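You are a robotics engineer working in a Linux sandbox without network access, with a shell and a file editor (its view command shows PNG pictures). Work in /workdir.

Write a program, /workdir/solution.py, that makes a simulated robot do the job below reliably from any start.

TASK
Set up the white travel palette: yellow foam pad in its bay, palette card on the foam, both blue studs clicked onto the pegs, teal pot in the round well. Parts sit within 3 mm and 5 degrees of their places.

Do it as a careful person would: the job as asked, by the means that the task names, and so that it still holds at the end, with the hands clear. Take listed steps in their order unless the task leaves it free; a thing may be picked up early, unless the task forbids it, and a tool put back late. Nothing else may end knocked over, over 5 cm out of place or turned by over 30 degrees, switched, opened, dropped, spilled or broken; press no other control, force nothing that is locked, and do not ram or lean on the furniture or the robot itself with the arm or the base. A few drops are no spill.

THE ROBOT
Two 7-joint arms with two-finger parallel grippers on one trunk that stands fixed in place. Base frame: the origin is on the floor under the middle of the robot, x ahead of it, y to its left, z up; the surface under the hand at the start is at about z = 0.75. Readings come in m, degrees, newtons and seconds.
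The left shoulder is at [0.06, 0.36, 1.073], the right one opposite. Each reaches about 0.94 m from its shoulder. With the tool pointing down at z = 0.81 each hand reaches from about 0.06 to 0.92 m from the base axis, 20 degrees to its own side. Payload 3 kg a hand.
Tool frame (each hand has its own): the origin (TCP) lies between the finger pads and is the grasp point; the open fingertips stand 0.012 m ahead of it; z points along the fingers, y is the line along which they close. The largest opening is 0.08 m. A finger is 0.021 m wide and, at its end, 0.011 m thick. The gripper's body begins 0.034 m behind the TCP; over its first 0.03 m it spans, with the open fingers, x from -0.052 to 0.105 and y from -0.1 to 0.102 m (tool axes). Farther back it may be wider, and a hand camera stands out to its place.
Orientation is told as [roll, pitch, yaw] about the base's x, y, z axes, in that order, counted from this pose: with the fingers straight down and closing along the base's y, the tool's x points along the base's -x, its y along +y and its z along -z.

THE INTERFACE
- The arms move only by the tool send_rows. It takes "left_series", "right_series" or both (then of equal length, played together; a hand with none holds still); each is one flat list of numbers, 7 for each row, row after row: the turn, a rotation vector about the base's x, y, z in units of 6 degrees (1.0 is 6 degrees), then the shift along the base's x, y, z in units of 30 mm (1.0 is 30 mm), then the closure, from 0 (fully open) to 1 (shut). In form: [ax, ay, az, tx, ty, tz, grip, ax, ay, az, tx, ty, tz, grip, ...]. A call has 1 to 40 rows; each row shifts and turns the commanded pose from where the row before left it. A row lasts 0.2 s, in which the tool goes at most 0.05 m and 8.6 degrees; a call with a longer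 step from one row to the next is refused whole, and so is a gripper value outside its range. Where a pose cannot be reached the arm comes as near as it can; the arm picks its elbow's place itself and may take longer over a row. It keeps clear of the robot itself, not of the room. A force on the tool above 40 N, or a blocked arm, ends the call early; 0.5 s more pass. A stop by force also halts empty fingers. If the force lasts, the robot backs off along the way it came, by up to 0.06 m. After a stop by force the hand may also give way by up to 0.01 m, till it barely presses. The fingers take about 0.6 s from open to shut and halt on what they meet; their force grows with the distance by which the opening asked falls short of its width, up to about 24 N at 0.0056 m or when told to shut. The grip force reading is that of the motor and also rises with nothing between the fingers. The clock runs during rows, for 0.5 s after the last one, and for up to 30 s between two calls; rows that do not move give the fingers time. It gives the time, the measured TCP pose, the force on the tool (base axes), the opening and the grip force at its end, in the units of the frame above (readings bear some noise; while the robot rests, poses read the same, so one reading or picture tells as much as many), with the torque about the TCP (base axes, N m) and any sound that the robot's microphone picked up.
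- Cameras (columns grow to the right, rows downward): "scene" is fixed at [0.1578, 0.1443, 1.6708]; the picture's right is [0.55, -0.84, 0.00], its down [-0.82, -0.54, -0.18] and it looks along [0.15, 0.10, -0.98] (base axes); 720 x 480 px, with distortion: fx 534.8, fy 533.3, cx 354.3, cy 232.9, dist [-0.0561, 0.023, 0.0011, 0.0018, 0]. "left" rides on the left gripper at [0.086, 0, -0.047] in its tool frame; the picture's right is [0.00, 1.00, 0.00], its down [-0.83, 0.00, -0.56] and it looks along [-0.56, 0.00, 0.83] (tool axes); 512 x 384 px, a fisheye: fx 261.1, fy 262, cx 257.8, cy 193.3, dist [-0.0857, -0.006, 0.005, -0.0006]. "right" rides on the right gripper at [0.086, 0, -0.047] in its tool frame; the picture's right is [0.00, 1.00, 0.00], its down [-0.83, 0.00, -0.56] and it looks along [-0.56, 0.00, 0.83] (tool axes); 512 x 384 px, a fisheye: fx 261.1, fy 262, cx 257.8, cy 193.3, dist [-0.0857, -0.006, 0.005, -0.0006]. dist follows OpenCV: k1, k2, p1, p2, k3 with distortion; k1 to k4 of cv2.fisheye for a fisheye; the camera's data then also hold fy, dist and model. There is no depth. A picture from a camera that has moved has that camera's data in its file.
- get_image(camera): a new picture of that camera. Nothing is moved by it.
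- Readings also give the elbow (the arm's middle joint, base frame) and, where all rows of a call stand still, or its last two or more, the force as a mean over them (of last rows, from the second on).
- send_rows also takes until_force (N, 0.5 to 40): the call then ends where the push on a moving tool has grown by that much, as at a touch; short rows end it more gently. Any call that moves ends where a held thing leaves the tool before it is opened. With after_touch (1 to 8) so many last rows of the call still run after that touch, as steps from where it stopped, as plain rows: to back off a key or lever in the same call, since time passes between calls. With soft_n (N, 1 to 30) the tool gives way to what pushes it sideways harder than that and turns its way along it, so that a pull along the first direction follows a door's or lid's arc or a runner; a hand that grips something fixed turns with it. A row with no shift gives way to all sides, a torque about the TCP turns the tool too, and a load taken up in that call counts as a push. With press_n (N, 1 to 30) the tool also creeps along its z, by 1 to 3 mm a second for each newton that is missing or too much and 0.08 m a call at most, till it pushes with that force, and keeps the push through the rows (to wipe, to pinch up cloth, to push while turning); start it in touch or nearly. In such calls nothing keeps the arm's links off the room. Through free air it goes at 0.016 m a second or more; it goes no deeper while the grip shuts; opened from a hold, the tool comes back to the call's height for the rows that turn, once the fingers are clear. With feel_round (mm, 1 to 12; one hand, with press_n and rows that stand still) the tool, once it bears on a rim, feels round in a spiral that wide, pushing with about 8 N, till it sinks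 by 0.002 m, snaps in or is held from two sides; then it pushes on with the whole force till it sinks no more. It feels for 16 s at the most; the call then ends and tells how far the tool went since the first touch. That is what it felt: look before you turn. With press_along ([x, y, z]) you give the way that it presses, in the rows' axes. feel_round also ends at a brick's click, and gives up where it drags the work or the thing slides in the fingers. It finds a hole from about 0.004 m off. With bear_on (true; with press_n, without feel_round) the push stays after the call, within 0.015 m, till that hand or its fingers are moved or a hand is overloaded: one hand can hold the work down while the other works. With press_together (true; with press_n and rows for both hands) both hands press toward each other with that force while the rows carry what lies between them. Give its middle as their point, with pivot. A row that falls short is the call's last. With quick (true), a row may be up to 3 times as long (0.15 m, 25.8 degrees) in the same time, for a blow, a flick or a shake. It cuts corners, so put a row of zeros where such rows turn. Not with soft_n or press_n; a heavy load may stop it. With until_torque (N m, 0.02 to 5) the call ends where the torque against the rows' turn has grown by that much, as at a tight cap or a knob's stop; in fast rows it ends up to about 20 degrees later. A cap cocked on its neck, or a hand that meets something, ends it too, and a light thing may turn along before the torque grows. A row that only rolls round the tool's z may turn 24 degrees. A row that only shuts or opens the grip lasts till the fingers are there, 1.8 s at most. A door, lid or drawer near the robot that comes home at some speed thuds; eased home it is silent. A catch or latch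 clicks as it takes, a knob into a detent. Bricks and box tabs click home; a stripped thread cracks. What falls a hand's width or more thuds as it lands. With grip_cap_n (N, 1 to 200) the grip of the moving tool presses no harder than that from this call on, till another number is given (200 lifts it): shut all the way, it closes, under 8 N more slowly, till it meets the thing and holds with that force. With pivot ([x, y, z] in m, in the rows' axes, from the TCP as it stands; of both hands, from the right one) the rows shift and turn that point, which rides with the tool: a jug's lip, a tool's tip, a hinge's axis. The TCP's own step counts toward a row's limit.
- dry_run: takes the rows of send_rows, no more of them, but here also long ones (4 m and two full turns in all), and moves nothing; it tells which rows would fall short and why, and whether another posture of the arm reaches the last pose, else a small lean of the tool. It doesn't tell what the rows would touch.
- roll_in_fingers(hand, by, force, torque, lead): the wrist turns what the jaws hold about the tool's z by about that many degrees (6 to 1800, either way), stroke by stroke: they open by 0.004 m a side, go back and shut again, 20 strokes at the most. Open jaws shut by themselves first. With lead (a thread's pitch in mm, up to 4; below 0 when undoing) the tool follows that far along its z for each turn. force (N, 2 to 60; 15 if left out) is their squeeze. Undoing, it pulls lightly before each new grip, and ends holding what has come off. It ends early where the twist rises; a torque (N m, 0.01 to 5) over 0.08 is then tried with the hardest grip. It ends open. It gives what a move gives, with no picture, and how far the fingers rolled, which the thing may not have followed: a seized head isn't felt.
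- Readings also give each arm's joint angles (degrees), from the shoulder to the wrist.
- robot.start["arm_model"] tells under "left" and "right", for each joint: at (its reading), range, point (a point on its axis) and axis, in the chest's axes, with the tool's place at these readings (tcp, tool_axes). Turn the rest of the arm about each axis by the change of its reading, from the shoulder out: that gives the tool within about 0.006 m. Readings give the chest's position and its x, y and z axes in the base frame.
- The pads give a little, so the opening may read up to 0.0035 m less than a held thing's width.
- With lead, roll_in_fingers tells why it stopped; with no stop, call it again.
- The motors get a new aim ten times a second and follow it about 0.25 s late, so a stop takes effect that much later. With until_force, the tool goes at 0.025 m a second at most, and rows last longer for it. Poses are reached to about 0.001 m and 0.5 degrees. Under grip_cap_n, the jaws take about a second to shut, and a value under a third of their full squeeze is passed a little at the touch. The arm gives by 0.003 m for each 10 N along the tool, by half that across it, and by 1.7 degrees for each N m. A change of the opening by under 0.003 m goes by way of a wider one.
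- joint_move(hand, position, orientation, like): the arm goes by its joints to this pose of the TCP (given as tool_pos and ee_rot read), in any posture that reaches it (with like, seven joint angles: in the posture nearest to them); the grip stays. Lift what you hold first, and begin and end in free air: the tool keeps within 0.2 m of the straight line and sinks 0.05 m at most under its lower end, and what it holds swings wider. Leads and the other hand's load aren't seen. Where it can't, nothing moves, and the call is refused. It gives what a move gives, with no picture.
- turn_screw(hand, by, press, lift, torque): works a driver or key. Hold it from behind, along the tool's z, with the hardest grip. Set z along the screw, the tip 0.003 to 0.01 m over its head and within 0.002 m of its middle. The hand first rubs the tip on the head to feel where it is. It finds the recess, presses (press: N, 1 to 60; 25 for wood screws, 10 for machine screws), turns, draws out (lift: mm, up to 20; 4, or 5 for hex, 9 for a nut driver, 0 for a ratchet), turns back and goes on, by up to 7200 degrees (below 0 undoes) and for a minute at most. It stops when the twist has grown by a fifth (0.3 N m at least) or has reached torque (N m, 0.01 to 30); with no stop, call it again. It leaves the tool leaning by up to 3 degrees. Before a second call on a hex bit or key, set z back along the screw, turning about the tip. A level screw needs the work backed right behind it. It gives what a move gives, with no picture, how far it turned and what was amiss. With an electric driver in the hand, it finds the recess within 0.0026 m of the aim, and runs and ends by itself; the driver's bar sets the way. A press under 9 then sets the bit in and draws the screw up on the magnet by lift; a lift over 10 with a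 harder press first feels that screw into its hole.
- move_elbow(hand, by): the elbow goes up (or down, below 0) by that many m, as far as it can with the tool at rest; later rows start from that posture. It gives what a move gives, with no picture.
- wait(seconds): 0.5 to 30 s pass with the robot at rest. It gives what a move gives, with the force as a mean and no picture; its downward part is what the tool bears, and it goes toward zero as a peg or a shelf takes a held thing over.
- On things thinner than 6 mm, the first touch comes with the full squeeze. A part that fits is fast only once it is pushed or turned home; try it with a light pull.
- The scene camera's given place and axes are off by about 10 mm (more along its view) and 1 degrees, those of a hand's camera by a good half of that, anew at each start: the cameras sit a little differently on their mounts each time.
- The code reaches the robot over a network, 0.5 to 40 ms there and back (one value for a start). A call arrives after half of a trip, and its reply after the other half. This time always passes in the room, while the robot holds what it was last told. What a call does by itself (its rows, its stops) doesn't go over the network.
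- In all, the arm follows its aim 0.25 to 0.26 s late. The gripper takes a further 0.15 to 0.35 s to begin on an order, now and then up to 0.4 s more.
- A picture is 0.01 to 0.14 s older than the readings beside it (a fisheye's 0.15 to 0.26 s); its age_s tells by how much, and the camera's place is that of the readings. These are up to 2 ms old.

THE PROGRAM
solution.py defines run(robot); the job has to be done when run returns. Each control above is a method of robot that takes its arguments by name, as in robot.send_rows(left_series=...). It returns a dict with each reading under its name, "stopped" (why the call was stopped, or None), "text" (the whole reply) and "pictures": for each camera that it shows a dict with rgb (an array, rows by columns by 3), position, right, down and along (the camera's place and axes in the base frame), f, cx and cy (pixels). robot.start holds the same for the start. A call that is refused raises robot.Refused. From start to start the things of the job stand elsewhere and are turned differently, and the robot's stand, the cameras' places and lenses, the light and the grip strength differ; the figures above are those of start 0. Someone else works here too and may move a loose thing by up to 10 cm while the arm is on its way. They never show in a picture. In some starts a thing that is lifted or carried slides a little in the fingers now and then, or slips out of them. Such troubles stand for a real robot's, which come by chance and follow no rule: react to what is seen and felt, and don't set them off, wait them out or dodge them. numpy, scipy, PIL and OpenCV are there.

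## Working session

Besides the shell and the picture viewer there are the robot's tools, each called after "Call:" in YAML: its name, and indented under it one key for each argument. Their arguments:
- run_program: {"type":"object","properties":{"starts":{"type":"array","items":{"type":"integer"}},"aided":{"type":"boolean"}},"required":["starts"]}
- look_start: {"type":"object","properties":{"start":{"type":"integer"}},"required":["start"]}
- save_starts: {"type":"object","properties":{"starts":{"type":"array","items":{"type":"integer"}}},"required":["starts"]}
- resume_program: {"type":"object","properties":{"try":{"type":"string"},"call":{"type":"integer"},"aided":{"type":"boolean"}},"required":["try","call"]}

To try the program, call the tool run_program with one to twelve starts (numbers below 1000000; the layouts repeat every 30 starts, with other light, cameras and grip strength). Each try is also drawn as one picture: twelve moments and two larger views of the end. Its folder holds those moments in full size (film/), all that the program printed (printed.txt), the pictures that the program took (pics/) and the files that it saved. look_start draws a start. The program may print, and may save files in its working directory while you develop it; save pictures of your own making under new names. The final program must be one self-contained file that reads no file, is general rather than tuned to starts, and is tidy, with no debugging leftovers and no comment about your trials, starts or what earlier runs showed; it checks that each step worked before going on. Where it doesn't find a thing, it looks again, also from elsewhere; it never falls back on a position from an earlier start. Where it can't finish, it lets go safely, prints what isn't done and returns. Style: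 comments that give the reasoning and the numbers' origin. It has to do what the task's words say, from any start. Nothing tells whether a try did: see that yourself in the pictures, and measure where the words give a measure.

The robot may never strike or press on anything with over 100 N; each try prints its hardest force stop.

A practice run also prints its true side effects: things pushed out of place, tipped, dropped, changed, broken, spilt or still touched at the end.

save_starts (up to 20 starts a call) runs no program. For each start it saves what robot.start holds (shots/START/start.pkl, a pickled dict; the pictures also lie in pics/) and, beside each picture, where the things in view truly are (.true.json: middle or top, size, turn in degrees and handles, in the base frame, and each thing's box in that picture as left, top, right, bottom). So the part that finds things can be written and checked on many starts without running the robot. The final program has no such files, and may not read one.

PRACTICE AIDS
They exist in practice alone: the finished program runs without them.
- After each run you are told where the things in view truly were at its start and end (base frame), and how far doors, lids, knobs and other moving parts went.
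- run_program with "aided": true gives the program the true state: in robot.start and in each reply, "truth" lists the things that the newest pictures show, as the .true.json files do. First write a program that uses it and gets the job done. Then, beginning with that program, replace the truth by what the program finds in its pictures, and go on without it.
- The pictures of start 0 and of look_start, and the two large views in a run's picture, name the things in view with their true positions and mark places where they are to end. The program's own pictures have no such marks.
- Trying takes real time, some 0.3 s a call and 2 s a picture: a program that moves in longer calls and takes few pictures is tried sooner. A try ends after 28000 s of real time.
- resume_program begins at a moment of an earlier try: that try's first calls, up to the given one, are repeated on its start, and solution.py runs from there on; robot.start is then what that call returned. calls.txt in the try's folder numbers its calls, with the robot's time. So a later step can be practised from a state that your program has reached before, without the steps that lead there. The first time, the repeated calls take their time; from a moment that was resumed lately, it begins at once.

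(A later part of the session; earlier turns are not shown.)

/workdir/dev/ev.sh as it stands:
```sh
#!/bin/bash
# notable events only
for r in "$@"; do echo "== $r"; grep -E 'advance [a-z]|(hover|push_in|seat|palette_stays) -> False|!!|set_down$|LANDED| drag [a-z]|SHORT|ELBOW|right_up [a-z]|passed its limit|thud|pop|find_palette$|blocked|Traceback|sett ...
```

Call:
run_program:
  starts: [433,463,493,436,466,434,435,427,432,426,423,446]
  aided: true

```text
start 433: the program ran to its end; ended at 849 s after 373 calls; force stops 1, the hardest at 40 N; side effects: none; picture: runs/042_start433/film.png
truly, at the start (base frame, m): travel palette middle [0.656, 0.145, 0.761], turned -90.0 degrees; yellow foam pad middle [0.776, 0.279, 0.761], turned -107.0 degrees; palette card middle [0.841, 0.141, 0.759], turned 2.0 degrees; teal water pot middle [0.601, 0.31, 0.765], turned -155.0 degrees; blue press stud middle [0.572, 0.062, 0.757], turned 124.0 degrees; blue press stud middle [0.731, -0.025, 0.757], turned 63.0 degrees; pad rest middle [0.7, 0.342, 0.757], turned -90.0 degrees; round battlement middle [0.49, 0.578, 0.749], turned 0.0 degrees; blue capped turret middle [0.414, 0.64, 0.761], turned 0.0 degrees
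truly, at the end (base frame, m): travel palette middle [0.655, 0.145, 0.761], turned -90.0 degrees; yellow foam pad middle [0.655, 0.167, 0.761], turned -90.0 degrees; palette card middle [0.655, 0.167, 0.764], turned -90.0 degrees; teal water pot middle [0.655, 0.066, 0.771], turned -163.0 degrees; blue press stud middle [0.655, 0.231, 0.772], turned 138.0 degrees; blue press stud middle [0.655, 0.103, 0.772], turned 63.0 degrees; pad rest middle [0.7, 0.342, 0.757], turned -90.0 degrees; model altar middle [0.915, 0.04, 0.766], turned -118.0 degrees; model barrel middle [0.878, -0.062, 0.77], turned -90.0 degrees; palette lid middle [0.953, 0.306, 0.756], turned -88.0 degrees; work mat middle [0.945, -0.04, 0.751], turned -90.0 degrees; model crate middle [0.9, -0.135, 0.767], turned -78.0 degrees
truly, parts that move: top desk drawer unit drawer slides from 0 (shut) to 315 (open) mm: 0 at the start, 0 to 0 on the way, 0 at the end; second desk drawer unit drawer slides from 0 (shut) to 315 (open) mm: 0 at the start, 0 to 0 on the way, 0 at the end
pictures 119 robot s 849.1 real s 838

start 463: the program ran to its end; ended at 666 s after 298 calls; force stops 1, the hardest at 40 N; side effects: none; picture: runs/042_start463/film.png
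truly, at the start (base frame, m): travel palette middle [0.656, 0.145, 0.761], turned -90.0 degrees; yellow foam pad middle [0.776, 0.279, 0.761], turned -107.0 degrees; palette card middle [0.841, 0.141, 0.759], turned 2.0 degrees; teal water pot middle [0.601, 0.31, 0.765], turned -155.0 degrees; blue press stud middle [0.572, 0.062, 0.757], turned 124.0 degrees; blue press stud middle [0.731, -0.024, 0.757], turned 63.0 degrees; model barrel middle [0.878, -0.062, 0.77], turned -90.0 degrees; model crate middle [0.9, -0.135, 0.767], turned -78.0 degrees; model altar middle [0.915, 0.04, 0.766], turned -118.0 degrees; bottle cap middle [0.895, -0.315, 0.808], turned -82.0 degrees; work mat middle [0.945, -0.04, 0.751], turned -90.0 degrees; light flesh paint bottle middle [0.895, -0.315, 0.784], turned -82.0 degrees; model wall middle [0.975, -0.038, 0.77], turned -66.0 degrees; pad rest middle [0.7, 0.342, 0.757], turned -90.0 degrees; round battlement middle [0.49, 0.578, 0.749], turned 0.0 degrees
truly, at the end (base frame, m): travel palette middle [0.656, 0.145, 0.761], turned -90.0 degrees; yellow foam pad middle [0.656, 0.168, 0.761], turned -90.0 degrees; palette card middle [0.656, 0.169, 0.765], turned -90.0 degrees; teal water pot middle [0.656, 0.065, 0.771], turned -164.0 degrees; blue press stud middle [0.656, 0.231, 0.772], turned 139.0 degrees; blue press stud middle [0.656, 0.103, 0.772], turned 63.0 degrees; pad rest middle [0.7, 0.342, 0.757], turned -90.0 degrees; model altar middle [0.919, 0.031, 0.766], turned -116.0 degrees; model barrel middle [0.885, -0.072, 0.77], turned -89.0 degrees; palette lid middle [0.953, 0.307, 0.756], turned -88.0 degrees; model tower middle [1.008, 0.049, 0.788], turned -88.0 degrees; work mat middle [0.951, -0.048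, 0.751], turned -88.0 degrees
truly, parts that move: second desk drawer unit drawer slides from 0 (shut) to 315 (open) mm: 0 at the start, 0 to 0 on the way, 0 at the end; third desk drawer unit drawer slides from 0 (shut) to 315 (open) mm: 0 at the start, 0 to 0 on the way, 0 at the end; top desk drawer unit drawer slides from 0 (shut) to 315 (open) mm: 0 at the start, 0 to 0 on the way, 0 at the end
pictures 88 robot s 665.7 real s 681

start 493: the program ran to its end; ended at 925 s after 395 calls; force stops 0; side effects: none; picture: runs/042_start493/film.png
truly, at the start (base frame, m): travel palette middle [0.656, 0.145, 0.761], turned -90.0 degrees; yellow foam pad middle [0.776, 0.279, 0.761], turned -107.0 degrees; palette card middle [0.841, 0.141, 0.759], turned 2.0 degrees; teal water pot middle [0.601, 0.31, 0.765], turned -155.0 degrees; blue press stud middle [0.572, 0.062, 0.757], turned 124.0 degrees; blue press stud middle [0.731, -0.025, 0.757], turned 63.0 degrees; pad rest middle [0.7, 0.342, 0.757], turned -90.0 degrees; round battlement middle [0.49, 0.578, 0.749], turned 0.0 degrees; blue capped turret middle [0.414, 0.64, 0.761], turned 0.0 degrees; short castle wall middle [0.492, 0.678, 0.761], turned 94.0 degrees
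truly, at the end (base frame, m): travel palette middle [0.656, 0.145, 0.761], turned -90.0 degrees; yellow foam pad middle [0.656, 0.167, 0.761], turned -90.0 degrees; palette card middle [0.656, 0.166, 0.764], turned 90.0 degrees; teal water pot middle [0.656, 0.066, 0.771], turned -164.0 degrees; blue press stud middle [0.656, 0.231, 0.772], turned 139.0 degrees; blue press stud middle [0.656, 0.103, 0.772], turned 63.0 degrees; pad rest middle [0.7, 0.342, 0.757], turned -90.0 degrees; model altar middle [0.923, 0.022, 0.766], turned -115.0 degrees; model barrel middle [0.89, -0.081, 0.77], turned -88.0 degrees; palette lid middle [0.953, 0.306, 0.756], turned -88.0 degrees; model tower middle [1.011, 0.042, 0.788], turned -86.0 degrees; work mat middle [0.957, -0.056, 0.751], turned -87.0 degrees
truly, parts that move: top desk drawer unit drawer slides from 0 (shut) to 315 (open) mm: 0 at the start, 0 to 0 on the way, 0 at the end; second desk drawer unit drawer slides from 0 (shut) to 315 (open) mm: 0 at the start, 0 to 0 on the way, 0 at the end
pictures 126 robot s 925.3 real s 931

start 436: the program ran to its end; ended at 1044 s after 437 calls; force stops 0; side effects: none; picture: runs/042_start436/film.png
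truly, at the start (base frame, m): travel palette middle [0.642, 0.147, 0.761], turned -90.0 degrees; yellow foam pad middle [0.718, 0.336, 0.767], turned -14.0 degrees; palette card middle [0.833, 0.365, 0.758], turned -93.0 degrees; teal water pot middle [0.776, 0.23, 0.765], turned -139.0 degrees; blue press stud middle [0.623, 0.38, 0.757], turned -136.0 degrees; blue press stud middle [0.732, 0.059, 0.757], turned -120.0 degrees; round battlement middle [0.49, 0.578, 0.749], turned 0.0 degrees; pad rest middle [0.723, 0.367, 0.757], turned -92.0 degrees; blue capped turret middle [0.414, 0.64, 0.761], turned 0.0 degrees; short castle wall middle [0.492, 0.678, 0.761], turned 94.0 degrees; gate pier middle [0.418, 0.71, 0.767], turned 7.0 degrees
truly, at the end (base frame, m): travel palette middle [0.641, 0.147, 0.761], turned -90.0 degrees; yellow foam pad middle [0.641, 0.169, 0.761], turned -90.0 degrees; palette card middle [0.641, 0.169, 0.764], turned -90.0 degrees; teal water pot middle [0.641, 0.068, 0.771], turned -147.0 degrees; blue press stud middle [0.641, 0.233, 0.772], turned -105.0 degrees; blue press stud middle [0.642, 0.105, 0.772], turned -127.0 degrees; pad rest middle [0.69, 0.363, 0.757], turned -87.0 degrees; model altar middle [0.915, 0.04, 0.766], turned -118.0 degrees; model barrel middle [0.878, -0.062, 0.77], turned -90.0 degrees; palette lid middle [0.945, 0.307, 0.756], turned -82.0 degrees; work mat middle [0.945, -0.04, 0.751], turned -90.0 degrees
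truly, parts that move: top desk drawer unit drawer slides from 0 (shut) to 315 (open) mm: 0 at the start, 0 to 0 on the way, 0 at the end; second desk drawer unit drawer slides from 0 (shut) to 315 (open) mm: 0 at the start, 0 to 0 on the way, 0 at the end; third desk drawer unit drawer slides from 0 (shut) to 315 (open) mm: 0 at the start, 0 to 0 on the way, 0 at the end
pictures 132 robot s 1044.4 real s 1055

start 466: the program ran to its end; ended at 1027 s after 320 calls; force stops 0; side effects: none; picture: runs/042_start466/film.png
truly, at the start (base frame, m): travel palette middle [0.642, 0.147, 0.761], turned -90.0 degrees; yellow foam pad middle [0.718, 0.336, 0.767], turned -14.0 degrees; palette card middle [0.833, 0.366, 0.758], turned -93.0 degrees; teal water pot middle [0.776, 0.231, 0.765], turned -139.0 degrees; blue press stud middle [0.623, 0.38, 0.757], turned -136.0 degrees; blue press stud middle [0.732, 0.059, 0.757], turned -120.0 degrees; model barrel middle [0.878, -0.062, 0.77], turned -90.0 degrees; model crate middle [0.9, -0.135, 0.767], turned -78.0 degrees; model altar middle [0.915, 0.04, 0.766], turned -118.0 degrees; round battlement middle [0.49, 0.578, 0.749], turned 0.0 degrees; work mat middle [0.945, -0.04, 0.751], turned -90.0 degrees; model wall middle [0.975, -0.038, 0.77], turned -66.0 degrees; blue capped turret middle [0.414, 0.64, 0.761], turned 0.0 degrees; model tower middle [1.005, 0.055, 0.788], turned -90.0 degrees; bottle cap middle [0.895, -0.315, 0.808], turned -82.0 degrees; model pillar middle [1.01, -0.125, 0.779], turned -65.0 degrees
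truly, at the end (base frame, m): travel palette middle [0.642, 0.147, 0.761], turned -90.0 degrees; yellow foam pad middle [0.641, 0.169, 0.761], turned -90.0 degrees; palette card middle [0.813, 0.31, 0.75], turned -84.0 degrees; teal water pot middle [0.776, 0.231, 0.765], turned -139.0 degrees; blue press stud middle [0.623, 0.38, 0.757], turned -136.0 degrees; blue press stud middle [0.732, 0.059, 0.757], turned -120.0 degrees; model barrel middle [0.878, -0.062, 0.77], turned -90.0 degrees; model altar middle [0.915, 0.04, 0.766], turned -118.0 degrees; model crate middle [0.9, -0.135, 0.767], turned -78.0 degrees
truly, parts that move: top desk drawer unit drawer slides from 0 (shut) to 315 (open) mm: 0 at the start, 0 to 0 on the way, 0 at the end; second desk drawer unit drawer slides from 0 (shut) to 315 (open) mm: 0 at the start, 0 to 0 on the way, 0 at the end; third desk drawer unit drawer slides from 0 (shut) to 315 (open) mm: 0 at the start, 0 to 0 on the way, 0 at the end
Not done: card on the foam, stud on the outer peg, stud on the inner peg, pot in the well. Reason: Stuck('dev guard')
pictures 118 robot s 1026.6 real s 1147

start 434: the program ran to its end; ended at 527 s after 279 calls; force stops 1, the hardest at 40 N; side effects: none; picture: runs/042_start434/film.png
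truly, at the start (base frame, m): travel palette middle [0.64, 0.186, 0.761], turned -95.0 degrees; yellow foam pad middle [0.805, 0.362, 0.761], turned 169.0 degrees; palette card middle [0.733, 0.486, 0.758], turned 46.0 degrees; teal water pot middle [0.781, 0.27, 0.765], turned -128.0 degrees; blue press stud middle [0.559, 0.38, 0.757], turned -26.0 degrees; blue press stud middle [0.778, 0.188, 0.757], turned 105.0 degrees; round battlement middle [0.44, 0.628, 0.749], turned 0.0 degrees; blue capped turret middle [0.364, 0.69, 0.761], turned 0.0 degrees; short castle wall middle [0.442, 0.728, 0.761], turned 94.0 degrees; gate pier middle [0.368, 0.76, 0.767], turned 7.0 degrees; pad rest middle [0.663, 0.393, 0.757], turned -85.0 degrees; model barrel middle [0.828, -0.012, 0.77], turned -90.0 degrees; model altar middle [0.865, 0.09, 0.766], turned -118.0 degrees; castle base middle [0.19, 0.695, 0.752], turned 0.0 degrees
truly, at the end (base frame, m): travel palette middle [0.641, 0.186, 0.761], turned -95.0 degrees; yellow foam pad middle [0.642, 0.208, 0.761], turned 86.0 degrees; palette card middle [0.643, 0.207, 0.764], turned -94.0 degrees; teal water pot middle [0.634, 0.106, 0.771], turned -140.0 degrees; blue press stud middle [0.647, 0.272, 0.772], turned -31.0 degrees; blue press stud middle [0.637, 0.144, 0.772], turned 101.0 degrees; pad rest middle [0.663, 0.393, 0.757], turned -85.0 degrees; model altar middle [0.865, 0.09, 0.766], turned -118.0 degrees; model barrel middle [0.828, -0.012, 0.77], turned -90.0 degrees; model tower middle [0.955, 0.105, 0.788], turned -90.0 degrees; work mat middle [0.895, 0.01, 0.751], turned -90.0 degrees; model wall middle [0.925, 0.012, 0.77], turned -66.0 degrees; model crate middle [0.85, -0.085, 0.767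], turned -78.0 degrees; palette lid middle [0.937, 0.362, 0.756], turned -91.0 degrees
truly, parts that move: second desk drawer unit drawer slides from 0 (shut) to 315 (open) mm: 0 at the start, 0 to 0 on the way, 0 at the end; third desk drawer unit drawer slides from 0 (shut) to 315 (open) mm: 0 at the start, 0 to 0 on the way, 0 at the end; top desk drawer unit drawer slides from 0 (shut) to 315 (open) mm: 0 at the start, 0 to 0 on the way, 0 at the end
pictures 71 robot s 527.1 real s 510

start 435: the program ran to its end; ended at 657 s after 327 calls; force stops 0; side effects: none; picture: runs/042_start435/film.png
truly, at the start (base frame, m): travel palette middle [0.642, 0.182, 0.761], turned 93.0 degrees; yellow foam pad middle [0.76, 0.35, 0.768], turned 94.0 degrees; palette card middle [0.761, 0.369, 0.764], turned 59.0 degrees; teal water pot middle [0.754, 0.154, 0.765], turned -95.0 degrees; blue press stud middle [0.788, 0.24, 0.757], turned -8.0 degrees; blue press stud middle [0.738, 0.023, 0.757], turned -135.0 degrees; round battlement middle [0.49, 0.628, 0.749], turned 0.0 degrees; blue capped turret middle [0.414, 0.69, 0.761], turned 0.0 degrees; short castle wall middle [0.492, 0.728, 0.761], turned 94.0 degrees; pad rest middle [0.7, 0.392, 0.757], turned -90.0 degrees; gate pier middle [0.418, 0.76, 0.767], turned 7.0 degrees; castle base middle [0.24, 0.695, 0.752], turned 0.0 degrees
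truly, at the end (base frame, m): travel palette middle [0.642, 0.182, 0.761], turned 93.0 degrees; yellow foam pad middle [0.643, 0.16, 0.761], turned 93.0 degrees; palette card middle [0.643, 0.16, 0.764], turned 93.0 degrees; teal water pot middle [0.639, 0.261, 0.771], turned -92.0 degrees; blue press stud middle [0.647, 0.096, 0.772], turned -13.0 degrees; blue press stud middle [0.64, 0.224, 0.772], turned -117.0 degrees; pad rest middle [0.7, 0.392, 0.757], turned -90.0 degrees; model altar middle [0.915, 0.09, 0.766], turned -118.0 degrees; model barrel middle [0.878, -0.012, 0.77], turned -90.0 degrees; work mat middle [0.945, 0.01, 0.751], turned -90.0 degrees; palette lid middle [0.95, 0.365, 0.756], turned -89.0 degrees; model tower middle [1.005, 0.105, 0.788], turned -90.0 degrees; model crate middle [0.9, -0.085, 0.767], turned -78.0 degrees; model wall middle [0.975, 0.012, 0.77], turned -66.0 degrees
truly, parts that move: top desk drawer unit drawer slides from 0 (shut) to 315 (open) mm: 0 at the start, 0 to 0 on the way, 0 at the end; second desk drawer unit drawer slides from 0 (shut) to 315 (open) mm: 0 at the start, 0 to 0 on the way, 0 at the end
pictures 95 robot s 657.3 real s 596

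start 427: the program ran to its end; ended at 731 s after 344 calls; force stops 0; side effects: none; picture: runs/042_start427/film.png
truly, at the start (base frame, m): travel palette middle [0.697, 0.094, 0.761], turned -98.0 degrees; yellow foam pad middle [0.767, 0.313, 0.767], turned -176.0 degrees; palette card middle [0.799, 0.393, 0.758], turned -69.0 degrees; teal water pot middle [0.785, 0.119, 0.765], turned 112.0 degrees; blue press stud middle [0.691, 0.24, 0.757], turned 98.0 degrees; blue press stud middle [0.831, 0.012, 0.757], turned -137.0 degrees; round battlement middle [0.54, 0.578, 0.749], turned 0.0 degrees; pad rest middle [0.715, 0.347, 0.757], turned -89.0 degrees; blue capped turret middle [0.464, 0.64, 0.761], turned 0.0 degrees; short castle wall middle [0.542, 0.678, 0.761], turned 94.0 degrees; gate pier middle [0.468, 0.71, 0.767], turned 7.0 degrees
truly, at the end (base frame, m): travel palette middle [0.669, 0.04, 0.761], turned -103.0 degrees; yellow foam pad middle [0.672, 0.061, 0.761], turned 77.0 degrees; palette card middle [0.673, 0.061, 0.764], turned -102.0 degrees; teal water pot middle [0.651, -0.038, 0.771], turned 99.0 degrees; blue press stud middle [0.688, 0.123, 0.772], turned 92.0 degrees; blue press stud middle [0.659, -0.001, 0.772], turned 172.0 degrees; pad rest middle [0.715, 0.347, 0.757], turned -89.0 degrees; model altar middle [0.965, 0.04, 0.766], turned -118.0 degrees; work mat middle [0.995, -0.04, 0.751], turned -90.0 degrees; model wall middle [1.025, -0.038, 0.77], turned -66.0 degrees
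truly, parts that move: top desk drawer unit drawer slides from 0 (shut) to 315 (open) mm: 0 at the start, 0 to 0 on the way, 0 at the end; second desk drawer unit drawer slides from 0 (shut) to 315 (open) mm: 0 at the start, 0 to 0 on the way, 0 at the end; third desk drawer unit drawer slides from 0 (shut) to 315 (open) mm: 0 at the start, 0 to 0 on the way, 0 at the end
pictures 104 robot s 730.9 real s 736

start 432: the program ran to its end; ended at 505 s after 244 calls; force stops 0; side effects: none; picture: runs/042_start432/film.png
truly, at the start (base frame, m): travel palette middle [0.641, 0.167, 0.761], turned 82.0 degrees; yellow foam pad middle [0.819, 0.229, 0.76], turned 85.0 degrees; palette card middle [0.841, 0.285, 0.761], turned -177.0 degrees; teal water pot middle [0.775, 0.049, 0.765], turned 75.0 degrees; blue press stud middle [0.673, 0.305, 0.757], turned 113.0 degrees; blue press stud middle [0.779, 0.134, 0.757], turned 179.0 degrees; round battlement middle [0.49, 0.628, 0.749], turned 0.0 degrees; pad rest middle [0.7, 0.392, 0.757], turned -90.0 degrees; blue capped turret middle [0.414, 0.69, 0.761], turned 0.0 degrees
truly, at the end (base frame, m): travel palette middle [0.641, 0.167, 0.761], turned 82.0 degrees; yellow foam pad middle [0.638, 0.145, 0.761], turned 82.0 degrees; palette card middle [0.637, 0.145, 0.764], turned 82.0 degrees; teal water pot middle [0.652, 0.245, 0.771], turned 75.0 degrees; blue press stud middle [0.629, 0.082, 0.772], turned 98.0 degrees; blue press stud middle [0.647, 0.209, 0.772], turned -174.0 degrees; pad rest middle [0.7, 0.392, 0.757], turned -90.0 degrees; model altar middle [0.915, 0.09, 0.766], turned -118.0 degrees; model barrel middle [0.878, -0.012, 0.77], turned -90.0 degrees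; work mat middle [0.945, 0.01, 0.751], turned -90.0 degrees; model crate middle [0.9, -0.085, 0.767], turned -78.0 degrees; model tower middle [1.005, 0.105, 0.788], turned -90.0 degrees; model wall middle [0.975, 0.012, 0.77], turned -66.0 degrees
truly, parts that move: top desk drawer unit drawer slides from 0 (shut) to 315 (open) mm: 0 at the start, 0 to 0 on the way, 0 at the end; second desk drawer unit drawer slides from 0 (shut) to 315 (open) mm: 0 at the start, 0 to 0 on the way, 0 at the end
pictures 70 robot s 504.9 real s 488

start 426: the program ran to its end; ended at 433 s after 221 calls; force stops 0; side effects: none; picture: runs/042_start426/film.png
truly, at the start (base frame, m): travel palette middle [0.629, 0.164, 0.761], turned -88.0 degrees; yellow foam pad middle [0.768, 0.196, 0.754], turned 152.0 degrees; palette card middle [0.758, 0.207, 0.75], turned -72.0 degrees; teal water pot middle [0.759, 0.035, 0.765], turned 127.0 degrees; blue press stud middle [0.588, 0.387, 0.757], turned -173.0 degrees; blue press stud middle [0.626, 0.317, 0.757], turned 100.0 degrees; round battlement middle [0.49, 0.628, 0.749], turned 0.0 degrees; pad rest middle [0.7, 0.392, 0.757], turned -90.0 degrees; blue capped turret middle [0.414, 0.69, 0.761], turned 0.0 degrees; short castle wall middle [0.492, 0.728, 0.761], turned 94.0 degrees
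truly, at the end (base frame, m): travel palette middle [0.628, 0.164, 0.761], turned -87.0 degrees; yellow foam pad middle [0.627, 0.186, 0.761], turned 92.0 degrees; palette card middle [0.627, 0.186, 0.764], turned -87.0 degrees; teal water pot middle [0.632, 0.086, 0.771], turned 122.0 degrees; blue press stud middle [0.625, 0.25, 0.772], turned 175.0 degrees; blue press stud middle [0.63, 0.122, 0.772], turned 95.0 degrees; pad rest middle [0.7, 0.392, 0.757], turned -90.0 degrees; model altar middle [0.915, 0.09, 0.766], turned -118.0 degrees; model barrel middle [0.878, -0.012, 0.77], turned -90.0 degrees; work mat middle [0.945, 0.01, 0.751], turned -90.0 degrees; model crate middle [0.9, -0.085, 0.767], turned -78.0 degrees; model tower middle [1.005, 0.105, 0.788], turned -90.0 degrees
truly, parts that move: top desk drawer unit drawer slides from 0 (shut) to 315 (open) mm: 0 at the start, 0 to 0 on the way, 0 at the end; second desk drawer unit drawer slides from 0 (shut) to 315 (open) mm: 0 at the start, 0 to 0 on the way, 0 at the end; third desk drawer unit drawer slides from 0 (shut) to 315 (open) mm: 0 at the start, 0 to 0 on the way, 0 at the end
pictures 57 robot s 433.0 real s 380

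start 423: the program ran to its end; ended at 580 s after 279 calls; force stops 0; side effects: none; picture: runs/042_start423/film.png
truly, at the start (base frame, m): travel palette middle [0.65, 0.108, 0.761], turned -85.0 degrees; yellow foam pad middle [0.872, 0.176, 0.764], turned -79.0 degrees; palette card middle [0.846, 0.202, 0.758], turned -151.0 degrees; teal water pot middle [0.786, 0.031, 0.765], turned 33.0 degrees; blue press stud middle [0.807, 0.304, 0.757], turned 50.0 degrees; blue press stud middle [0.743, 0.187, 0.757], turned 2.0 degrees; model barrel middle [0.878, -0.062, 0.77], turned -90.0 degrees; pad rest middle [0.7, 0.342, 0.757], turned -90.0 degrees; model crate middle [0.9, -0.135, 0.767], turned -78.0 degrees; round battlement middle [0.49, 0.578, 0.749], turned 0.0 degrees; bottle cap middle [0.895, -0.315, 0.808], turned -82.0 degrees; model altar middle [0.915, 0.04, 0.766], turned -118.0 degrees; light flesh paint bottle middle [0.895, -0.315, 0.784], turned -82.0 degrees; work mat middle [0.945, -0.04, 0.751], turned -90.0 degrees; blue capped turret middle [0.414, 0.64, 0.761], turned 0.0 degrees
truly, at the end (base frame, m): travel palette middle [0.628, 0.029, 0.761], turned -80.0 degrees; yellow foam pad middle [0.624, 0.051, 0.761], turned -80.0 degrees; palette card middle [0.624, 0.051, 0.764], turned 100.0 degrees; teal water pot middle [0.641, -0.049, 0.771], turned 5.0 degrees; blue press stud middle [0.635, -0.013, 0.772], turned 23.0 degrees; blue press stud middle [0.613, 0.114, 0.772], turned -3.0 degrees; model barrel middle [0.878, -0.062, 0.77], turned -90.0 degrees; model altar middle [0.915, 0.04, 0.766], turned -118.0 degrees; pad rest middle [0.7, 0.342, 0.757], turned -90.0 degrees; work mat middle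 [0.945, -0.04, 0.751], turned -90.0 degrees; model wall middle [0.975, -0.038, 0.77], turned -66.0 degrees; model tower middle [1.005, 0.055, 0.788], turned -90.0 degrees
truly, parts that move: top desk drawer unit drawer slides from 0 (shut) to 315 (open) mm: 0 at the start, 0 to 0 on the way, 0 at the end; second desk drawer unit drawer slides from 0 (shut) to 315 (open) mm: 0 at the start, 0 to 0 on the way, 0 at the end
pictures 82 robot s 580.2 real s 555

start 446: the program ran to its end; ended at 611 s after 279 calls; force stops 0; side effects: none; picture: runs/042_start446/film.png
truly, at the start (base frame, m): travel palette middle [0.634, 0.202, 0.761], turned -92.0 degrees; yellow foam pad middle [0.637, 0.434, 0.766], turned -125.0 degrees; palette card middle [0.847, 0.22, 0.758], turned -7.0 degrees; teal water pot middle [0.705, 0.013, 0.765], turned 3.0 degrees; blue press stud middle [0.748, 0.26, 0.757], turned 15.0 degrees; blue press stud middle [0.821, 0.357, 0.757], turned -158.0 degrees; pad rest middle [0.7, 0.392, 0.757], turned -90.0 degrees; round battlement middle [0.49, 0.628, 0.749], turned 0.0 degrees; blue capped turret middle [0.414, 0.69, 0.761], turned 0.0 degrees; short castle wall middle [0.492, 0.728, 0.761], turned 94.0 degrees
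truly, at the end (base frame, m): travel palette middle [0.634, 0.202, 0.761], turned -91.0 degrees; yellow foam pad middle [0.635, 0.225, 0.761], turned -91.0 degrees; palette card middle [0.635, 0.225, 0.764], turned -92.0 degrees; teal water pot middle [0.632, 0.123, 0.771], turned 1.0 degrees; blue press stud middle [0.637, 0.288, 0.772], turned 21.0 degrees; blue press stud middle [0.633, 0.16, 0.772], turned -175.0 degrees; pad rest middle [0.701, 0.392, 0.757], turned -90.0 degrees; model altar middle [0.915, 0.09, 0.766], turned -118.0 degrees; model barrel middle [0.878, -0.012, 0.77], turned -90.0 degrees
truly, parts that move: top desk drawer unit drawer slides from 0 (shut) to 315 (open) mm: 0 at the start, 0 to 0 on the way, 0 at the end; second desk drawer unit drawer slides from 0 (shut) to 315 (open) mm: 0 at the start, 0 to 0 on the way, 0 at the end; third desk drawer unit drawer slides from 0 (shut) to 315 (open) mm: 0 at the start, 0 to 0 on the way, 0 at the end
pictures 76 robot s 610.9 real s 598
```

```bash
cd /workdir; W=900 dev/ev.sh 042_start433 042_start463 042_start493 042_start436 042_start466 042_start434 042_start435 042_start427 042_start423 042_start446
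```

```text
== 042_start433
find_palette 74:foam !close_up 124:foam 208:card * stopped in row 5 (left hand): the force on the tool passed !pick 289:card !advance 386:card !pick 474:card !advance 564:card 636:outer 711:inner 786:pot 

== 042_start463
find_palette 74:foam ready_to_seat- 123:foam 203:card * stopped in row 5 (left hand): the force on the tool passed !pick 283:card !advance 381:card 458:outer 530:inner 605:pot 

== 042_start493
find_palette 73:foam ready_to_seat- 123:foam 202:card !pick 283:card !advance 378:card !pick 464:card !advance 550:card !pick 638:card 714:outer 787:inner 860:pot 

== 042_start436
find_palette 74:foam 151:card SLIP !pick 244:card SHORT w 1 (row 1: the arm is stretched; short by 0.004 m and SHORT w 1 (row 1: the arm is stretched; short by 0.008 m and settle False [864.1 370.6 798.5] [-7.6 0.7 23.9] [0.11 -0.09 !advance 338:card SLIP !pick 445:card SHORT w 1 (row 1: the arm is stretched; short by 0.004 m and settle False [860.8 370.7 775.2] [-1.7 -0.1 0.6] [-0.02 0.2 !advance 553:card SLIP !pick 662:card !advance 758:card 836:outer 909:inner 985:pot 

== 042_start466
find_palette 75:foam 154:card !pick 242:card !advance 343:card !advance 458:card !advance 565:card !advance 674:card !advance 784:card !advance ELBOW 61.9 903:card !advance 

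== 042_start434
find_palette * stopped in row 37 (left hand): the force on the tool passe 74:foam 157:card !pick 213:card 299:outer 376:inner push_in- 463:pot 

== 042_start435
find_palette 75:foam SLIP !carry 147:foam !close_up 203:foam !close_up ELBOW 60.8 287:foam settle False [646.3 179.6 782.7] [0.3 -0.4 -0 ] [0.02 0.08 - settle False [642.5 175.9 778 ] [-0.1 0.2 0.3] [-0.03 0.3 0. 372:card 436:outer 513:inner 593:pot 

== 042_start427
find_palette find_palette 120:foam 203:card !pick 291:card 377:outer 461:inner ready_to_seat- 509:inner 582:pot palette_stays- hover- !advance 664:pot 

== 042_start423
find_palette 93:foam palette_stays- hover- palette_stays- !set_down 208:foam 294:card 362:outer 441:inner 519:pot 

== 042_start446
find_palette 74:foam settle False [631.8 436.6 777.9] [-0.4 -0.4 0.3] [0.12 -0.01 !pick 173:foam ready_to_seat- 250:foam 333:card 395:outer 473:inner 552:pot 
```

```bash
cd /workdir && grep -E "advance|close_up ->|choose_|shift|pick |!!|  \* |jaws|lid\[|card\[" runs/042_start466/log.txt | awk '{t=substr($0,2,6)+0; if (t>250) print}' | sed -E 's/stopped in row [0-9]+ \(left hand\): the force on the tool changed by as muc?h? */touch /; s/ +/ /g; s/\[ /[/g' | cut -c1-190 | head -120
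```

```text
[267.9] close_up -> card[825.8 364.7 757.9] y88.6 p1.6 r-13.1 m1.00 ERR[-0.2 -0.3 0.1] -0.4
[267.9] choose_grip card[825.8 364.7 757.9] y88.6 p1.6 r-13.1 m1.00 ERR[-0.2 -0.3 0.1] -0.4
[267.9] choose_grip -> (tool[825.2 364.6 765.2] yaw -92 lean 4.1 st 0.670, 66.0)
[267.9] shift card[825.8 364.7 757.9] y88.6 p1.6 r-13.1 m1.00 ERR[-0.2 -0.3 0.1] -0.4
[267.9] choose_push card[825.8 364.7 757.9] y88.6 p1.6 r-13.1 m1.00 ERR[-0.2 -0.3 0.1] -0.4
[267.9] choose_push -> (tool[870.8 369.3 776.8] yaw 6 lean 10.0 st 0.696, [-38.6 -3.7 0. ])
[292.4] jaws 20.0 -> 20.2 at [842.3 386. 849. ] [-0.4 -0.5 -0.8]
[306.0] !! Lost in advance 
[343.3] card[817.7 362.8 750.3] y96.5 p-0.1 r-0.2 m0.95 ERR[-0.3 -0.2 0.6] 0.5
[343.3] lid[959. 305.1 750.1] y95.3 p0.0 r0.0 m0.65
[343.3] advance card on the foam
[343.3] close_up card[817.7 362.8 750.3] y96.5 p-0.1 r-0.2 m0.95 ERR[-0.3 -0.2 0.6] 0.5
[368.5] close_up -> card[817.6 362.9 751.5] y96.3 p-0.4 r-0.4 m0.97 ERR[-0.4 -0.1 1.8] 0.3
[368.5] choose_grip card[817.6 362.9 751.5] y96.3 p-0.4 r-0.4 m0.97 ERR[-0.4 -0.1 1.8] 0.3
[368.5] shift card[817.6 362.9 751.5] y96.3 p-0.4 r-0.4 m0.97 ERR[-0.4 -0.1 1.8] 0.3
[368.5] choose_drag card[817.6 362.9 751.5] y96.3 p-0.4 r-0.4 m0.97 ERR[-0.4 -0.1 1.8] 0.3
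[368.5] choose_drag -> (tool[823.1 393.7 763.9] yaw 6 lean 0.0 st 0.683, [-0. -133.3 0. ])
[403.3] jaws 20.0 -> 19.8 at [789.6 363.1 842.2] [0. 0.5 -0.8]
[414.1] * touch [823.8 393.5 762.8] [0.6, 0.3, 1.1] w 19.8
[421.7] !! Lost in advance 
[458.1] card[820.3 291.8 750.7] y97.1 p-0.4 r-0.2 m0.99 ERR[0.3 -0.2 1. ] 0.1
[458.1] lid[957.7 304.7 750.1] y95.6 p0.0 r0.0 m0.65
[458.1] advance card on the foam
[458.1] close_up card[820.3 291.8 750.7] y97.1 p-0.4 r-0.2 m0.99 ERR[0.3 -0.2 1. ] 0.1
[480.9] close_up -> card[820.4 291.8 750.1] y97.2 p-0.0 r0.0 m1.00 ERR[0.4 -0.2 0.4] 0.2
[480.9] choose_grip card[820.4 291.8 750.1] y97.2 p-0.0 r0.0 m1.00 ERR[0.4 -0.2 0.4] 0.2
[480.9] shift card[820.4 291.8 750.1] y97.2 p-0.0 r0.0 m1.00 ERR[0.4 -0.2 0.4] 0.2
[480.9] choose_drag card[820.4 291.8 750.1] y97.2 p-0.0 r0.0 m1.00 ERR[0.4 -0.2 0.4] 0.2
[480.9] choose_drag -> (tool[824.3 306.3 762.7] yaw 7 lean 0.0 st 0.685, [-6.5 -24.1 0. ])
[515.7] jaws 20.0 -> 19.6 at [792.8 294.4 841.6] [0.6 0.2 0.4]
[526.1] * touch [824.6 305.7 762.6] [0.2, 0.2, 0.1] w 19.6
[528.3] !! Lost in advance 
[565.3] card[816.7 279.2 750.4] y97.2 p-0.3 r0.7 m0.97 ERR[-0.3 0.2 0.7] 0.2
[565.3] lid[957.9 305.1 750.1] y95.6 p0.0 r0.0 m0.63
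[565.3] advance card on the foam
[565.3] close_up card[816.7 279.2 750.4] y97.2 p-0.3 r0.7 m0.97 ERR[-0.3 0.2 0.7] 0.2
[590.0] close_up -> card[816.8 279.1 750.1] y97.2 p-0.0 r-0.0 m0.99 ERR[-0.2 0.1 0.4] 0.2
[590.0] choose_grip card[816.8 279.1 750.1] y97.2 p-0.0 r-0.0 m0.99 ERR[-0.2 0.1 0.4] 0.2
[590.0] shift card[816.8 279.1 750.1] y97.2 p-0.0 r-0.0 m0.99 ERR[-0.2 0.1 0.4] 0.2
[590.0] choose_drag card[816.8 279.1 750.1] y97.2 p-0.0 r-0.0 m0.99 ERR[-0.2 0.1 0.4] 0.2
[590.0] choose_drag -> (tool[816.8 264.1 762.7] yaw 7 lean 0.0 st 0.682, [0. 25. 0.])
[624.7] jaws 20.0 -> 19.7 at [790.2 283.3 841.1] [-0.8 0. -0.6]
[635.5] * touch [817. 264.6 762.6] [0.3, 0.0, 0.6] w 19.7
[637.7] !! Lost in advance 
[674.8] card[817.5 292.2 750.7] y97.0 p-0.2 r-0.4 m0.98 ERR[-0.5 0.2 1. ] 0.0
[674.8] lid[957.7 304.9 750.1] y95.6 p0.0 r0.0 m0.62
[674.8] advance card on the foam
[674.8] close_up card[817.5 292.2 750.7] y97.0 p-0.2 r-0.4 m0.98 ERR[-0.5 0.2 1. ] 0.0
[699.3] close_up -> card[817.7 292.3 750.1] y97.0 p-0.0 r0.0 m0.99 ERR[-0.3 0.3 0.4] 0.0
[699.3] choose_grip card[817.7 292.3 750.1] y97.0 p-0.0 r0.0 m0.99 ERR[-0.3 0.3 0.4] 0.0
[699.3] shift card[817.7 292.3 750.1] y97.0 p-0.0 r0.0 m0.99 ERR[-0.3 0.3 0.4] 0.0
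[699.3] choose_drag card[817.7 292.3 750.1] y97.0 p-0.0 r0.0 m0.99 ERR[-0.3 0.3 0.4] 0.0
[699.3] choose_drag -> (tool[821.6 277.8 762.7] yaw 7 lean 0.0 st 0.685, [-6.5 24.1 0. ])
[734.1] jaws 20.0 -> 20.4 at [790.4 294.3 841.9] [0.4 0.1 -0.9]
[744.9] * touch [821.6 277.3 762.5] [-1.2, 1.2, 0.4] w 20.4
[747.0] !! Lost in advance 
[784.2] card[814. 310.1 750.2] y96.0 p-0.3 r0.4 m0.98 ERR[0. 0.1 0.5] 0.0
[784.2] lid[958.1 305.3 750.1] y95.6 p0.0 r0.0 m0.62
[784.2] advance card on the foam
[784.2] close_up card[814. 310.1 750.2] y96.0 p-0.3 r0.4 m0.98 ERR[0. 0.1 0.5] 0.0
[809.5] close_up -> card[814.1 310. 750.1] y96.0 p0.0 r-0.0 m1.00 ERR[0.1 -0. 0.4] 0.0
[809.5] choose_grip card[814.1 310. 750.1] y96.0 p0.0 r-0.0 m1.00 ERR[0.1 -0. 0.4] 0.0
[809.5] shift card[814.1 310. 750.1] y96.0 p0.0 r-0.0 m1.00 ERR[0.1 -0. 0.4] 0.0
[809.5] choose_drag card[814.1 310. 750.1] y96.0 p0.0 r-0.0 m1.00 ERR[0.1 -0. 0.4] 0.0
[809.5] choose_drag -> (tool[814.1 325. 762.7] yaw 6 lean 0.0 st 0.674, [-0. -25. 0.])
[844.3] jaws 20.0 -> 19.7 at [787.1 311.4 839.9] [-0.4 0.1 0.9]
[854.9] * touch [814.7 325.2 762.9] [1.5, -0.1, 0.3] w 19.7
[857.0] !! Lost in advance 
[903.5] card[815.2 296.6 750.2] y96.2 p-0.4 r0.2 m0.97 ERR[0.2 0.6 0.5] 0.2
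[903.5] lid[957.8 305.1 750.1] y95.7 p0.0 r0.0 m0.59
[903.5] advance card on the foam
[903.5] close_up card[815.2 296.6 750.2] y96.2 p-0.4 r0.2 m0.97 ERR[0.2 0.6 0.5] 0.2
[928.3] close_up -> card[815.2 296.4 750.1] y96.3 p0.0 r0.0 m1.00 ERR[0.2 0.4 0.4] 0.3
[928.3] choose_grip card[815.2 296.4 750.1] y96.3 p0.0 r0.0 m1.00 ERR[0.2 0.4 0.4] 0.3
[928.3] shift card[815.2 296.4 750.1] y96.3 p0.0 r0.0 m1.00 ERR[0.2 0.4 0.4] 0.3
[928.3] choose_drag card[815.2 296.4 750.1] y96.3 p0.0 r0.0 m1.00 ERR[0.2 0.4 0.4] 0.3
[928.3] choose_drag -> (tool[819.1 281.9 762.7] yaw 6 lean 0.0 st 0.682, [-6.5 24.1 0. ])
[963.1] jaws 20.0 -> 20.4 at [787. 299.4 840.9] [0.8 -0.4 -0.6]
[974.0] * touch [818.6 281.2 762.6] [0.1, -0.4, -0.2] w 20.4
[976.1] !! Lost in advance 
[1012.9] card[812.6 310. 750.4] y96.3 p0.0 r0.4 m0.98 ERR[-0.4 -0. 0.7] 0.3
[1012.9] lid[958.1 305.3 750.1] y95.7 p0.0 r0.0 m0.62
```

```bash
cd /workdir && grep -E "advance|close_up ->|choose_.* ->|!!|  \* |jaws|lid\[|rest\[|SHORT|settle|held" runs/042_start436/log.txt | awk '{t=substr($0,2,6)+0; if (t>150 && t<830) print}' | sed -E 's/stopped in row [0-9]+ \(left hand\): the force on the tool changed by as muc?h? */touch /; s/ +/ /g; s/\[ /[/g' | cut -c1-150 | head -130
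```

```text
[151.5] jaws 80.0 -> 80.1 at [638.3 169.6 816. ] [0.2 -0.8 -0.7]
[151.5] advance card on the foam
[165.6] close_up -> card[833.2 365.3 758.2] y87.4 p1.9 r-13.8 m0.98 ERR[0.1 0.3 0.5] 0.4
[165.6] choose_grip -> (tool[833.3 381.1 765.5] yaw -93 lean 4.8 st 0.677, 66.0)
[181.0] jaws 66.0 -> 66.9 at [857.3 386.7 859.3] [0.3 -0.2 0.2]
[189.7] settle True [832.3 381. 770.5] [-0.6 -0.1 0.5] [0.09 -0.1 0.17]
[191.4] * touch [833.9 381.1 765.8] [-0.7, 0.2, 0.0] w 66.9
[193.7] * stopped in row 2 (left hand): the held thing left the tool; the comman [834.4 380.9 767.7] [0.3, 0.0, 2.3] w 41.3
[193.7] jaws 0 -> 41.3 at [834.4 380.9 767.7] [0.3 0. 2.3]
[195.0] jaws 66.0 -> 66.4 at [833.4 381.1 765.7] [1. -0.3 -0.8]
[197.4] settle True [832.4 381.2 770.8] [-0.5 0.1 0.8] [-0.01 0. -0.23]
[199.1] * touch [833.4 380.6 765.5] [-0.3, -0.5, 0.6] w 66.2
[204.8] jaws 0 -> 33.0 at [834.8 380.4 769.7] [0.4 -0.5 6.6]
[204.8] !! Lost in pick 
[206.9] jaws 62.0 -> 62.6 at [835.4 380.3 770.5] [-0.2 -0.3 0.4]
[244.6] pad rest[722.7 366.7 749.9] y-2.1 p0.0 r0.0 m0.72
[244.6] lid[958.6 305. 749.9] y95.4 p0.0 r0.0 m0.68
[244.6] advance card on the foam
[270.4] close_up -> card[824.8 365.5 757.4] y88.7 p1.5 r-12.8 m0.98 ERR[-0.3 -0.5 -0.3] -0.3
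[270.4] choose_grip -> (tool[824.6 381.3 764.8] yaw 89 lean 3.8 st 0.671, 66.0)
[270.4] choose_push -> (tool[871.7 369.9 774.6] yaw 5 lean 0.0 st 0.729, [-38.5 -3.6 0. ])
[296.6] jaws 20.0 -> 19.9 at [840.1 385.8 849.4] [0.5 0.5 0.3]
[300.9] SHORT w 1 (row 1: the arm is stretched; short by 0.004 m and 0.0 degrees) [864.2 370.4 800.7] st 0.719 [-1.4, 78.9, 2.1, 29.9, -2.3, 71.2, 7.3
[301.7] SHORT w 1 (row 1: the arm is stretched; short by 0.008 m and 1.0 degrees) [864.1 370.6 798.5] st 0.719 [-1.4, 79.2, 2.1, 29.6, -2.3, 71.1, 7.3
[301.7] settle False [864.1 370.6 798.5] [-7.6 0.7 23.9] [0.11 -0.09 2.12]
[301.7] !! Lost in advance 
[338.7] pad rest[722.5 366.8 749.9] y178.0 p0.0 r0.0 m0.76
[338.7] lid[958.4 305. 749.9] y95.5 p0.0 r0.0 m0.71
[338.7] advance card on the foam
[362.1] close_up -> card[824.6 365.4 757.4] y88.7 p1.5 r-12.8 m0.99 ERR[-0.5 -0.6 -0.3] -0.3
[362.1] choose_grip -> (tool[824.4 381.2 764.8] yaw -91 lean 3.8 st 0.671, 66.0)
[379.4] jaws 66.0 -> 67.8 at [797.2 365.6 848.8] [-1. 0.5 -0.3]
[389.4] settle True [823.9 381. 769.1] [-0.2 -0.2 -0.2] [0. 0.31 0.16]
[391.1] * touch [824.7 381.3 764.7] [0.1, -0.4, -0.2] w 65.5
[393.5] * stopped in row 2 (left hand): the held thing left the tool; the comman [825.5 381.2 767.8] [0.2, -0.1, 2.1] w 39.7
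[393.5] jaws 0 -> 39.7 at [825.5 381.2 767.8] [0.2 -0.1 2.1]
[394.8] jaws 66.0 -> 66.0 at [824.5 381.6 765.3] [-0.9 -0.1 1. ]
[397.9] settle True [823.3 381.2 769.1] [-0.8 -0. -0.2] [-0.21 -0.08 -0.14]
[399.6] * touch [824.3 380.8 765.3] [0.3, -1.2, 0.9] w 66.0
[405.3] jaws 0 -> 34.8 at [825.4 380.5 768.9] [-0.6 -0.7 7.7]
[405.3] !! Lost in pick 
[407.6] jaws 62.0 -> 62.5 at [826.2 380.4 770.2] [0.7 0.7 -0.1]
[445.4] pad rest[723.1 366.8 749.9] y-2.0 p0.0 r0.0 m0.72
[445.4] lid[951.5 305.9 749.9] y96.3 p0.0 r0.0 m0.65
[445.4] advance card on the foam
[467.2] close_up -> card[816.1 365.6 757.3] y90.2 p1.4 r-12.8 m0.96 ERR[0.1 -0.4 0.6] 0.2
[467.2] choose_grip -> (tool[814.9 377.4 767. ] yaw 90 lean 6.8 st 0.652, 66.0)
[467.2] choose_push -> (tool[862.5 370.8 774.6] yaw 6 lean 0.0 st 0.720, [-37.9 -4.2 0. ])
[499.4] jaws 20.0 -> 20.2 at [832.9 386.9 849.3] [-0.8 0. 0.7]
[516.1] SHORT w 1 (row 1: the arm is stretched; short by 0.004 m and 0.0 degrees) [860.8 370.7 775.2] st 0.719 [-0.5, 83.3, -0.9, 25.4, 1.0, 71.4, 5.0
[516.1] settle False [860.8 370.7 775.2] [-1.7 -0.1 0.6] [-0.02 0.2 -0.29]
[516.1] !! Lost in advance 
[553.4] pad rest[722.9 366.7 749.9] y178.0 p0.0 r0.0 m0.79
[553.4] lid[951.4 306. 749.9] y96.5 p0.0 r0.0 m0.66
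[553.4] advance card on the foam
[576.2] close_up -> card[816.3 365.7 757.4] y90.2 p1.4 r-13.0 m0.97 ERR[0.2 -0.3 0.7] 0.2
[576.2] choose_grip -> (tool[815.6 381.5 764.9] yaw -90 lean 4.0 st 0.662, 66.0)
[597.2] jaws 66.0 -> 65.7 at [788.6 366.4 848.8] [-0.3 0.2 -1.2]
[605.5] settle True [815.8 382. 769.6] [0.5 0.5 0.2] [0.3 -0.04 0.1 ]
[607.0] * touch [815.6 382.2 765. ] [-0.4, 0.6, -0.2] w 65.7
[609.1] * stopped in row 2 (left hand): the held thing left the tool; the comman [815.9 382.4 766.9] [1.1, -0.3, 1.5] w 41.5
[609.1] jaws 0 -> 41.5 at [815.9 382.4 766.9] [1.1 -0.3 1.5]
[610.4] jaws 66.0 -> 66.0 at [815.2 382.4 765.5] [-0.5 -0.2 1. ]
[614.9] settle True [814.6 381.6 769.1] [-0.7 0.1 -0.3] [-0.2 0.26 0.1 ]
[616.6] * touch [815.4 382. 765. ] [0.2, 0.7, 0.0] w 66.0
[622.3] jaws 0 -> 34.6 at [817. 381.8 769.2] [0.3 1.3 7.2]
[622.3] !! Lost in pick 
[624.7] jaws 62.0 -> 62.2 at [817.4 382. 770.5] [-0.2 -0.4 -0.3]
[662.5] pad rest[719.5 366.3 749.9] y-0.3 p0.0 r0.0 m0.68
[662.5] lid[944.1 306.6 749.9] y97.6 p0.0 r0.0 m0.66
[662.5] advance card on the foam
[686.5] close_up -> card[808.4 364.9 757.6] y90.1 p1.7 r-12.8 m0.97 ERR[0.4 -0.1 -0.1] 0.1
[686.5] choose_grip -> (tool[807.9 384.7 764.8] yaw 90 lean 3.8 st 0.655, 66.0)
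[686.5] choose_push -> (tool[855.9 371.3 774.6] yaw 8 lean 0.0 st 0.713, [-39.1 -5.2 0. ])
[707.7] jaws 20.0 -> 19.8 at [825.5 385.2 849.6] [-0.1 -1.6 -0.5]
[717.4] settle True [856.1 371.8 774.7] [0.2 0.5 0.1] [0.01 -0.1 0.28]
[721.9] !! Lost in advance 
[758.8] pad rest[690.3 362.9 749.9] y2.7 p0.0 r0.0 m0.75
[758.8] lid[943.8 306.4 749.9] y97.5 p0.0 r0.0 m0.60
[758.8] advance card on the foam
[784.9] close_up -> card[779.4 363.9 750.7] y92.8 p-0.1 r-0.2 m0.98 ERR[0.4 -0.1 1. ] -0.2
[784.9] choose_grip -> (tool[779.4 363.9 761.9] yaw -87 lean 0.0 st 0.639, 60.0)
[792.7] jaws 60.0 -> 61.6 at [750. 362.1 841.3] [0.2 0.4 -0.4]
[801.1] settle True [779.2 363.9 767.2] [-0.2 0. 0.8] [-0.19 -0.11 0.12]
[802.8] * touch [779.3 364.3 762.1] [0.1, -0.6, 0.3] w 59.3
[804.3] jaws 50.0 -> 53.5 at [779.2 364.5 762.1] [0.2 1.5 0.1]
[805.2] jaws 0 -> 53.5 at [779.2 364.5 762.1] [-0.2 0. -0.5]
[806.5] held [-0.6 0. 11.4] [-0.1 -0.1] w 53.5
[811.4] held [-0.6 0. 11.4] [-0.1 -0.1] w 53.5
[814.0] settle True [641. 169.3 782.2] [-0.4 -0. 0.6] [-0.13 0.2 -0.02]
[819.5] settle True [641.3 169.7 778. ] [-0.1 0.4 0.4] [0.17 0.2 -0.02]
[820.8] jaws 62.0 -> 62.4 at [641.3 169.8 778. ] [-0.6 0.6 -0.1]
```

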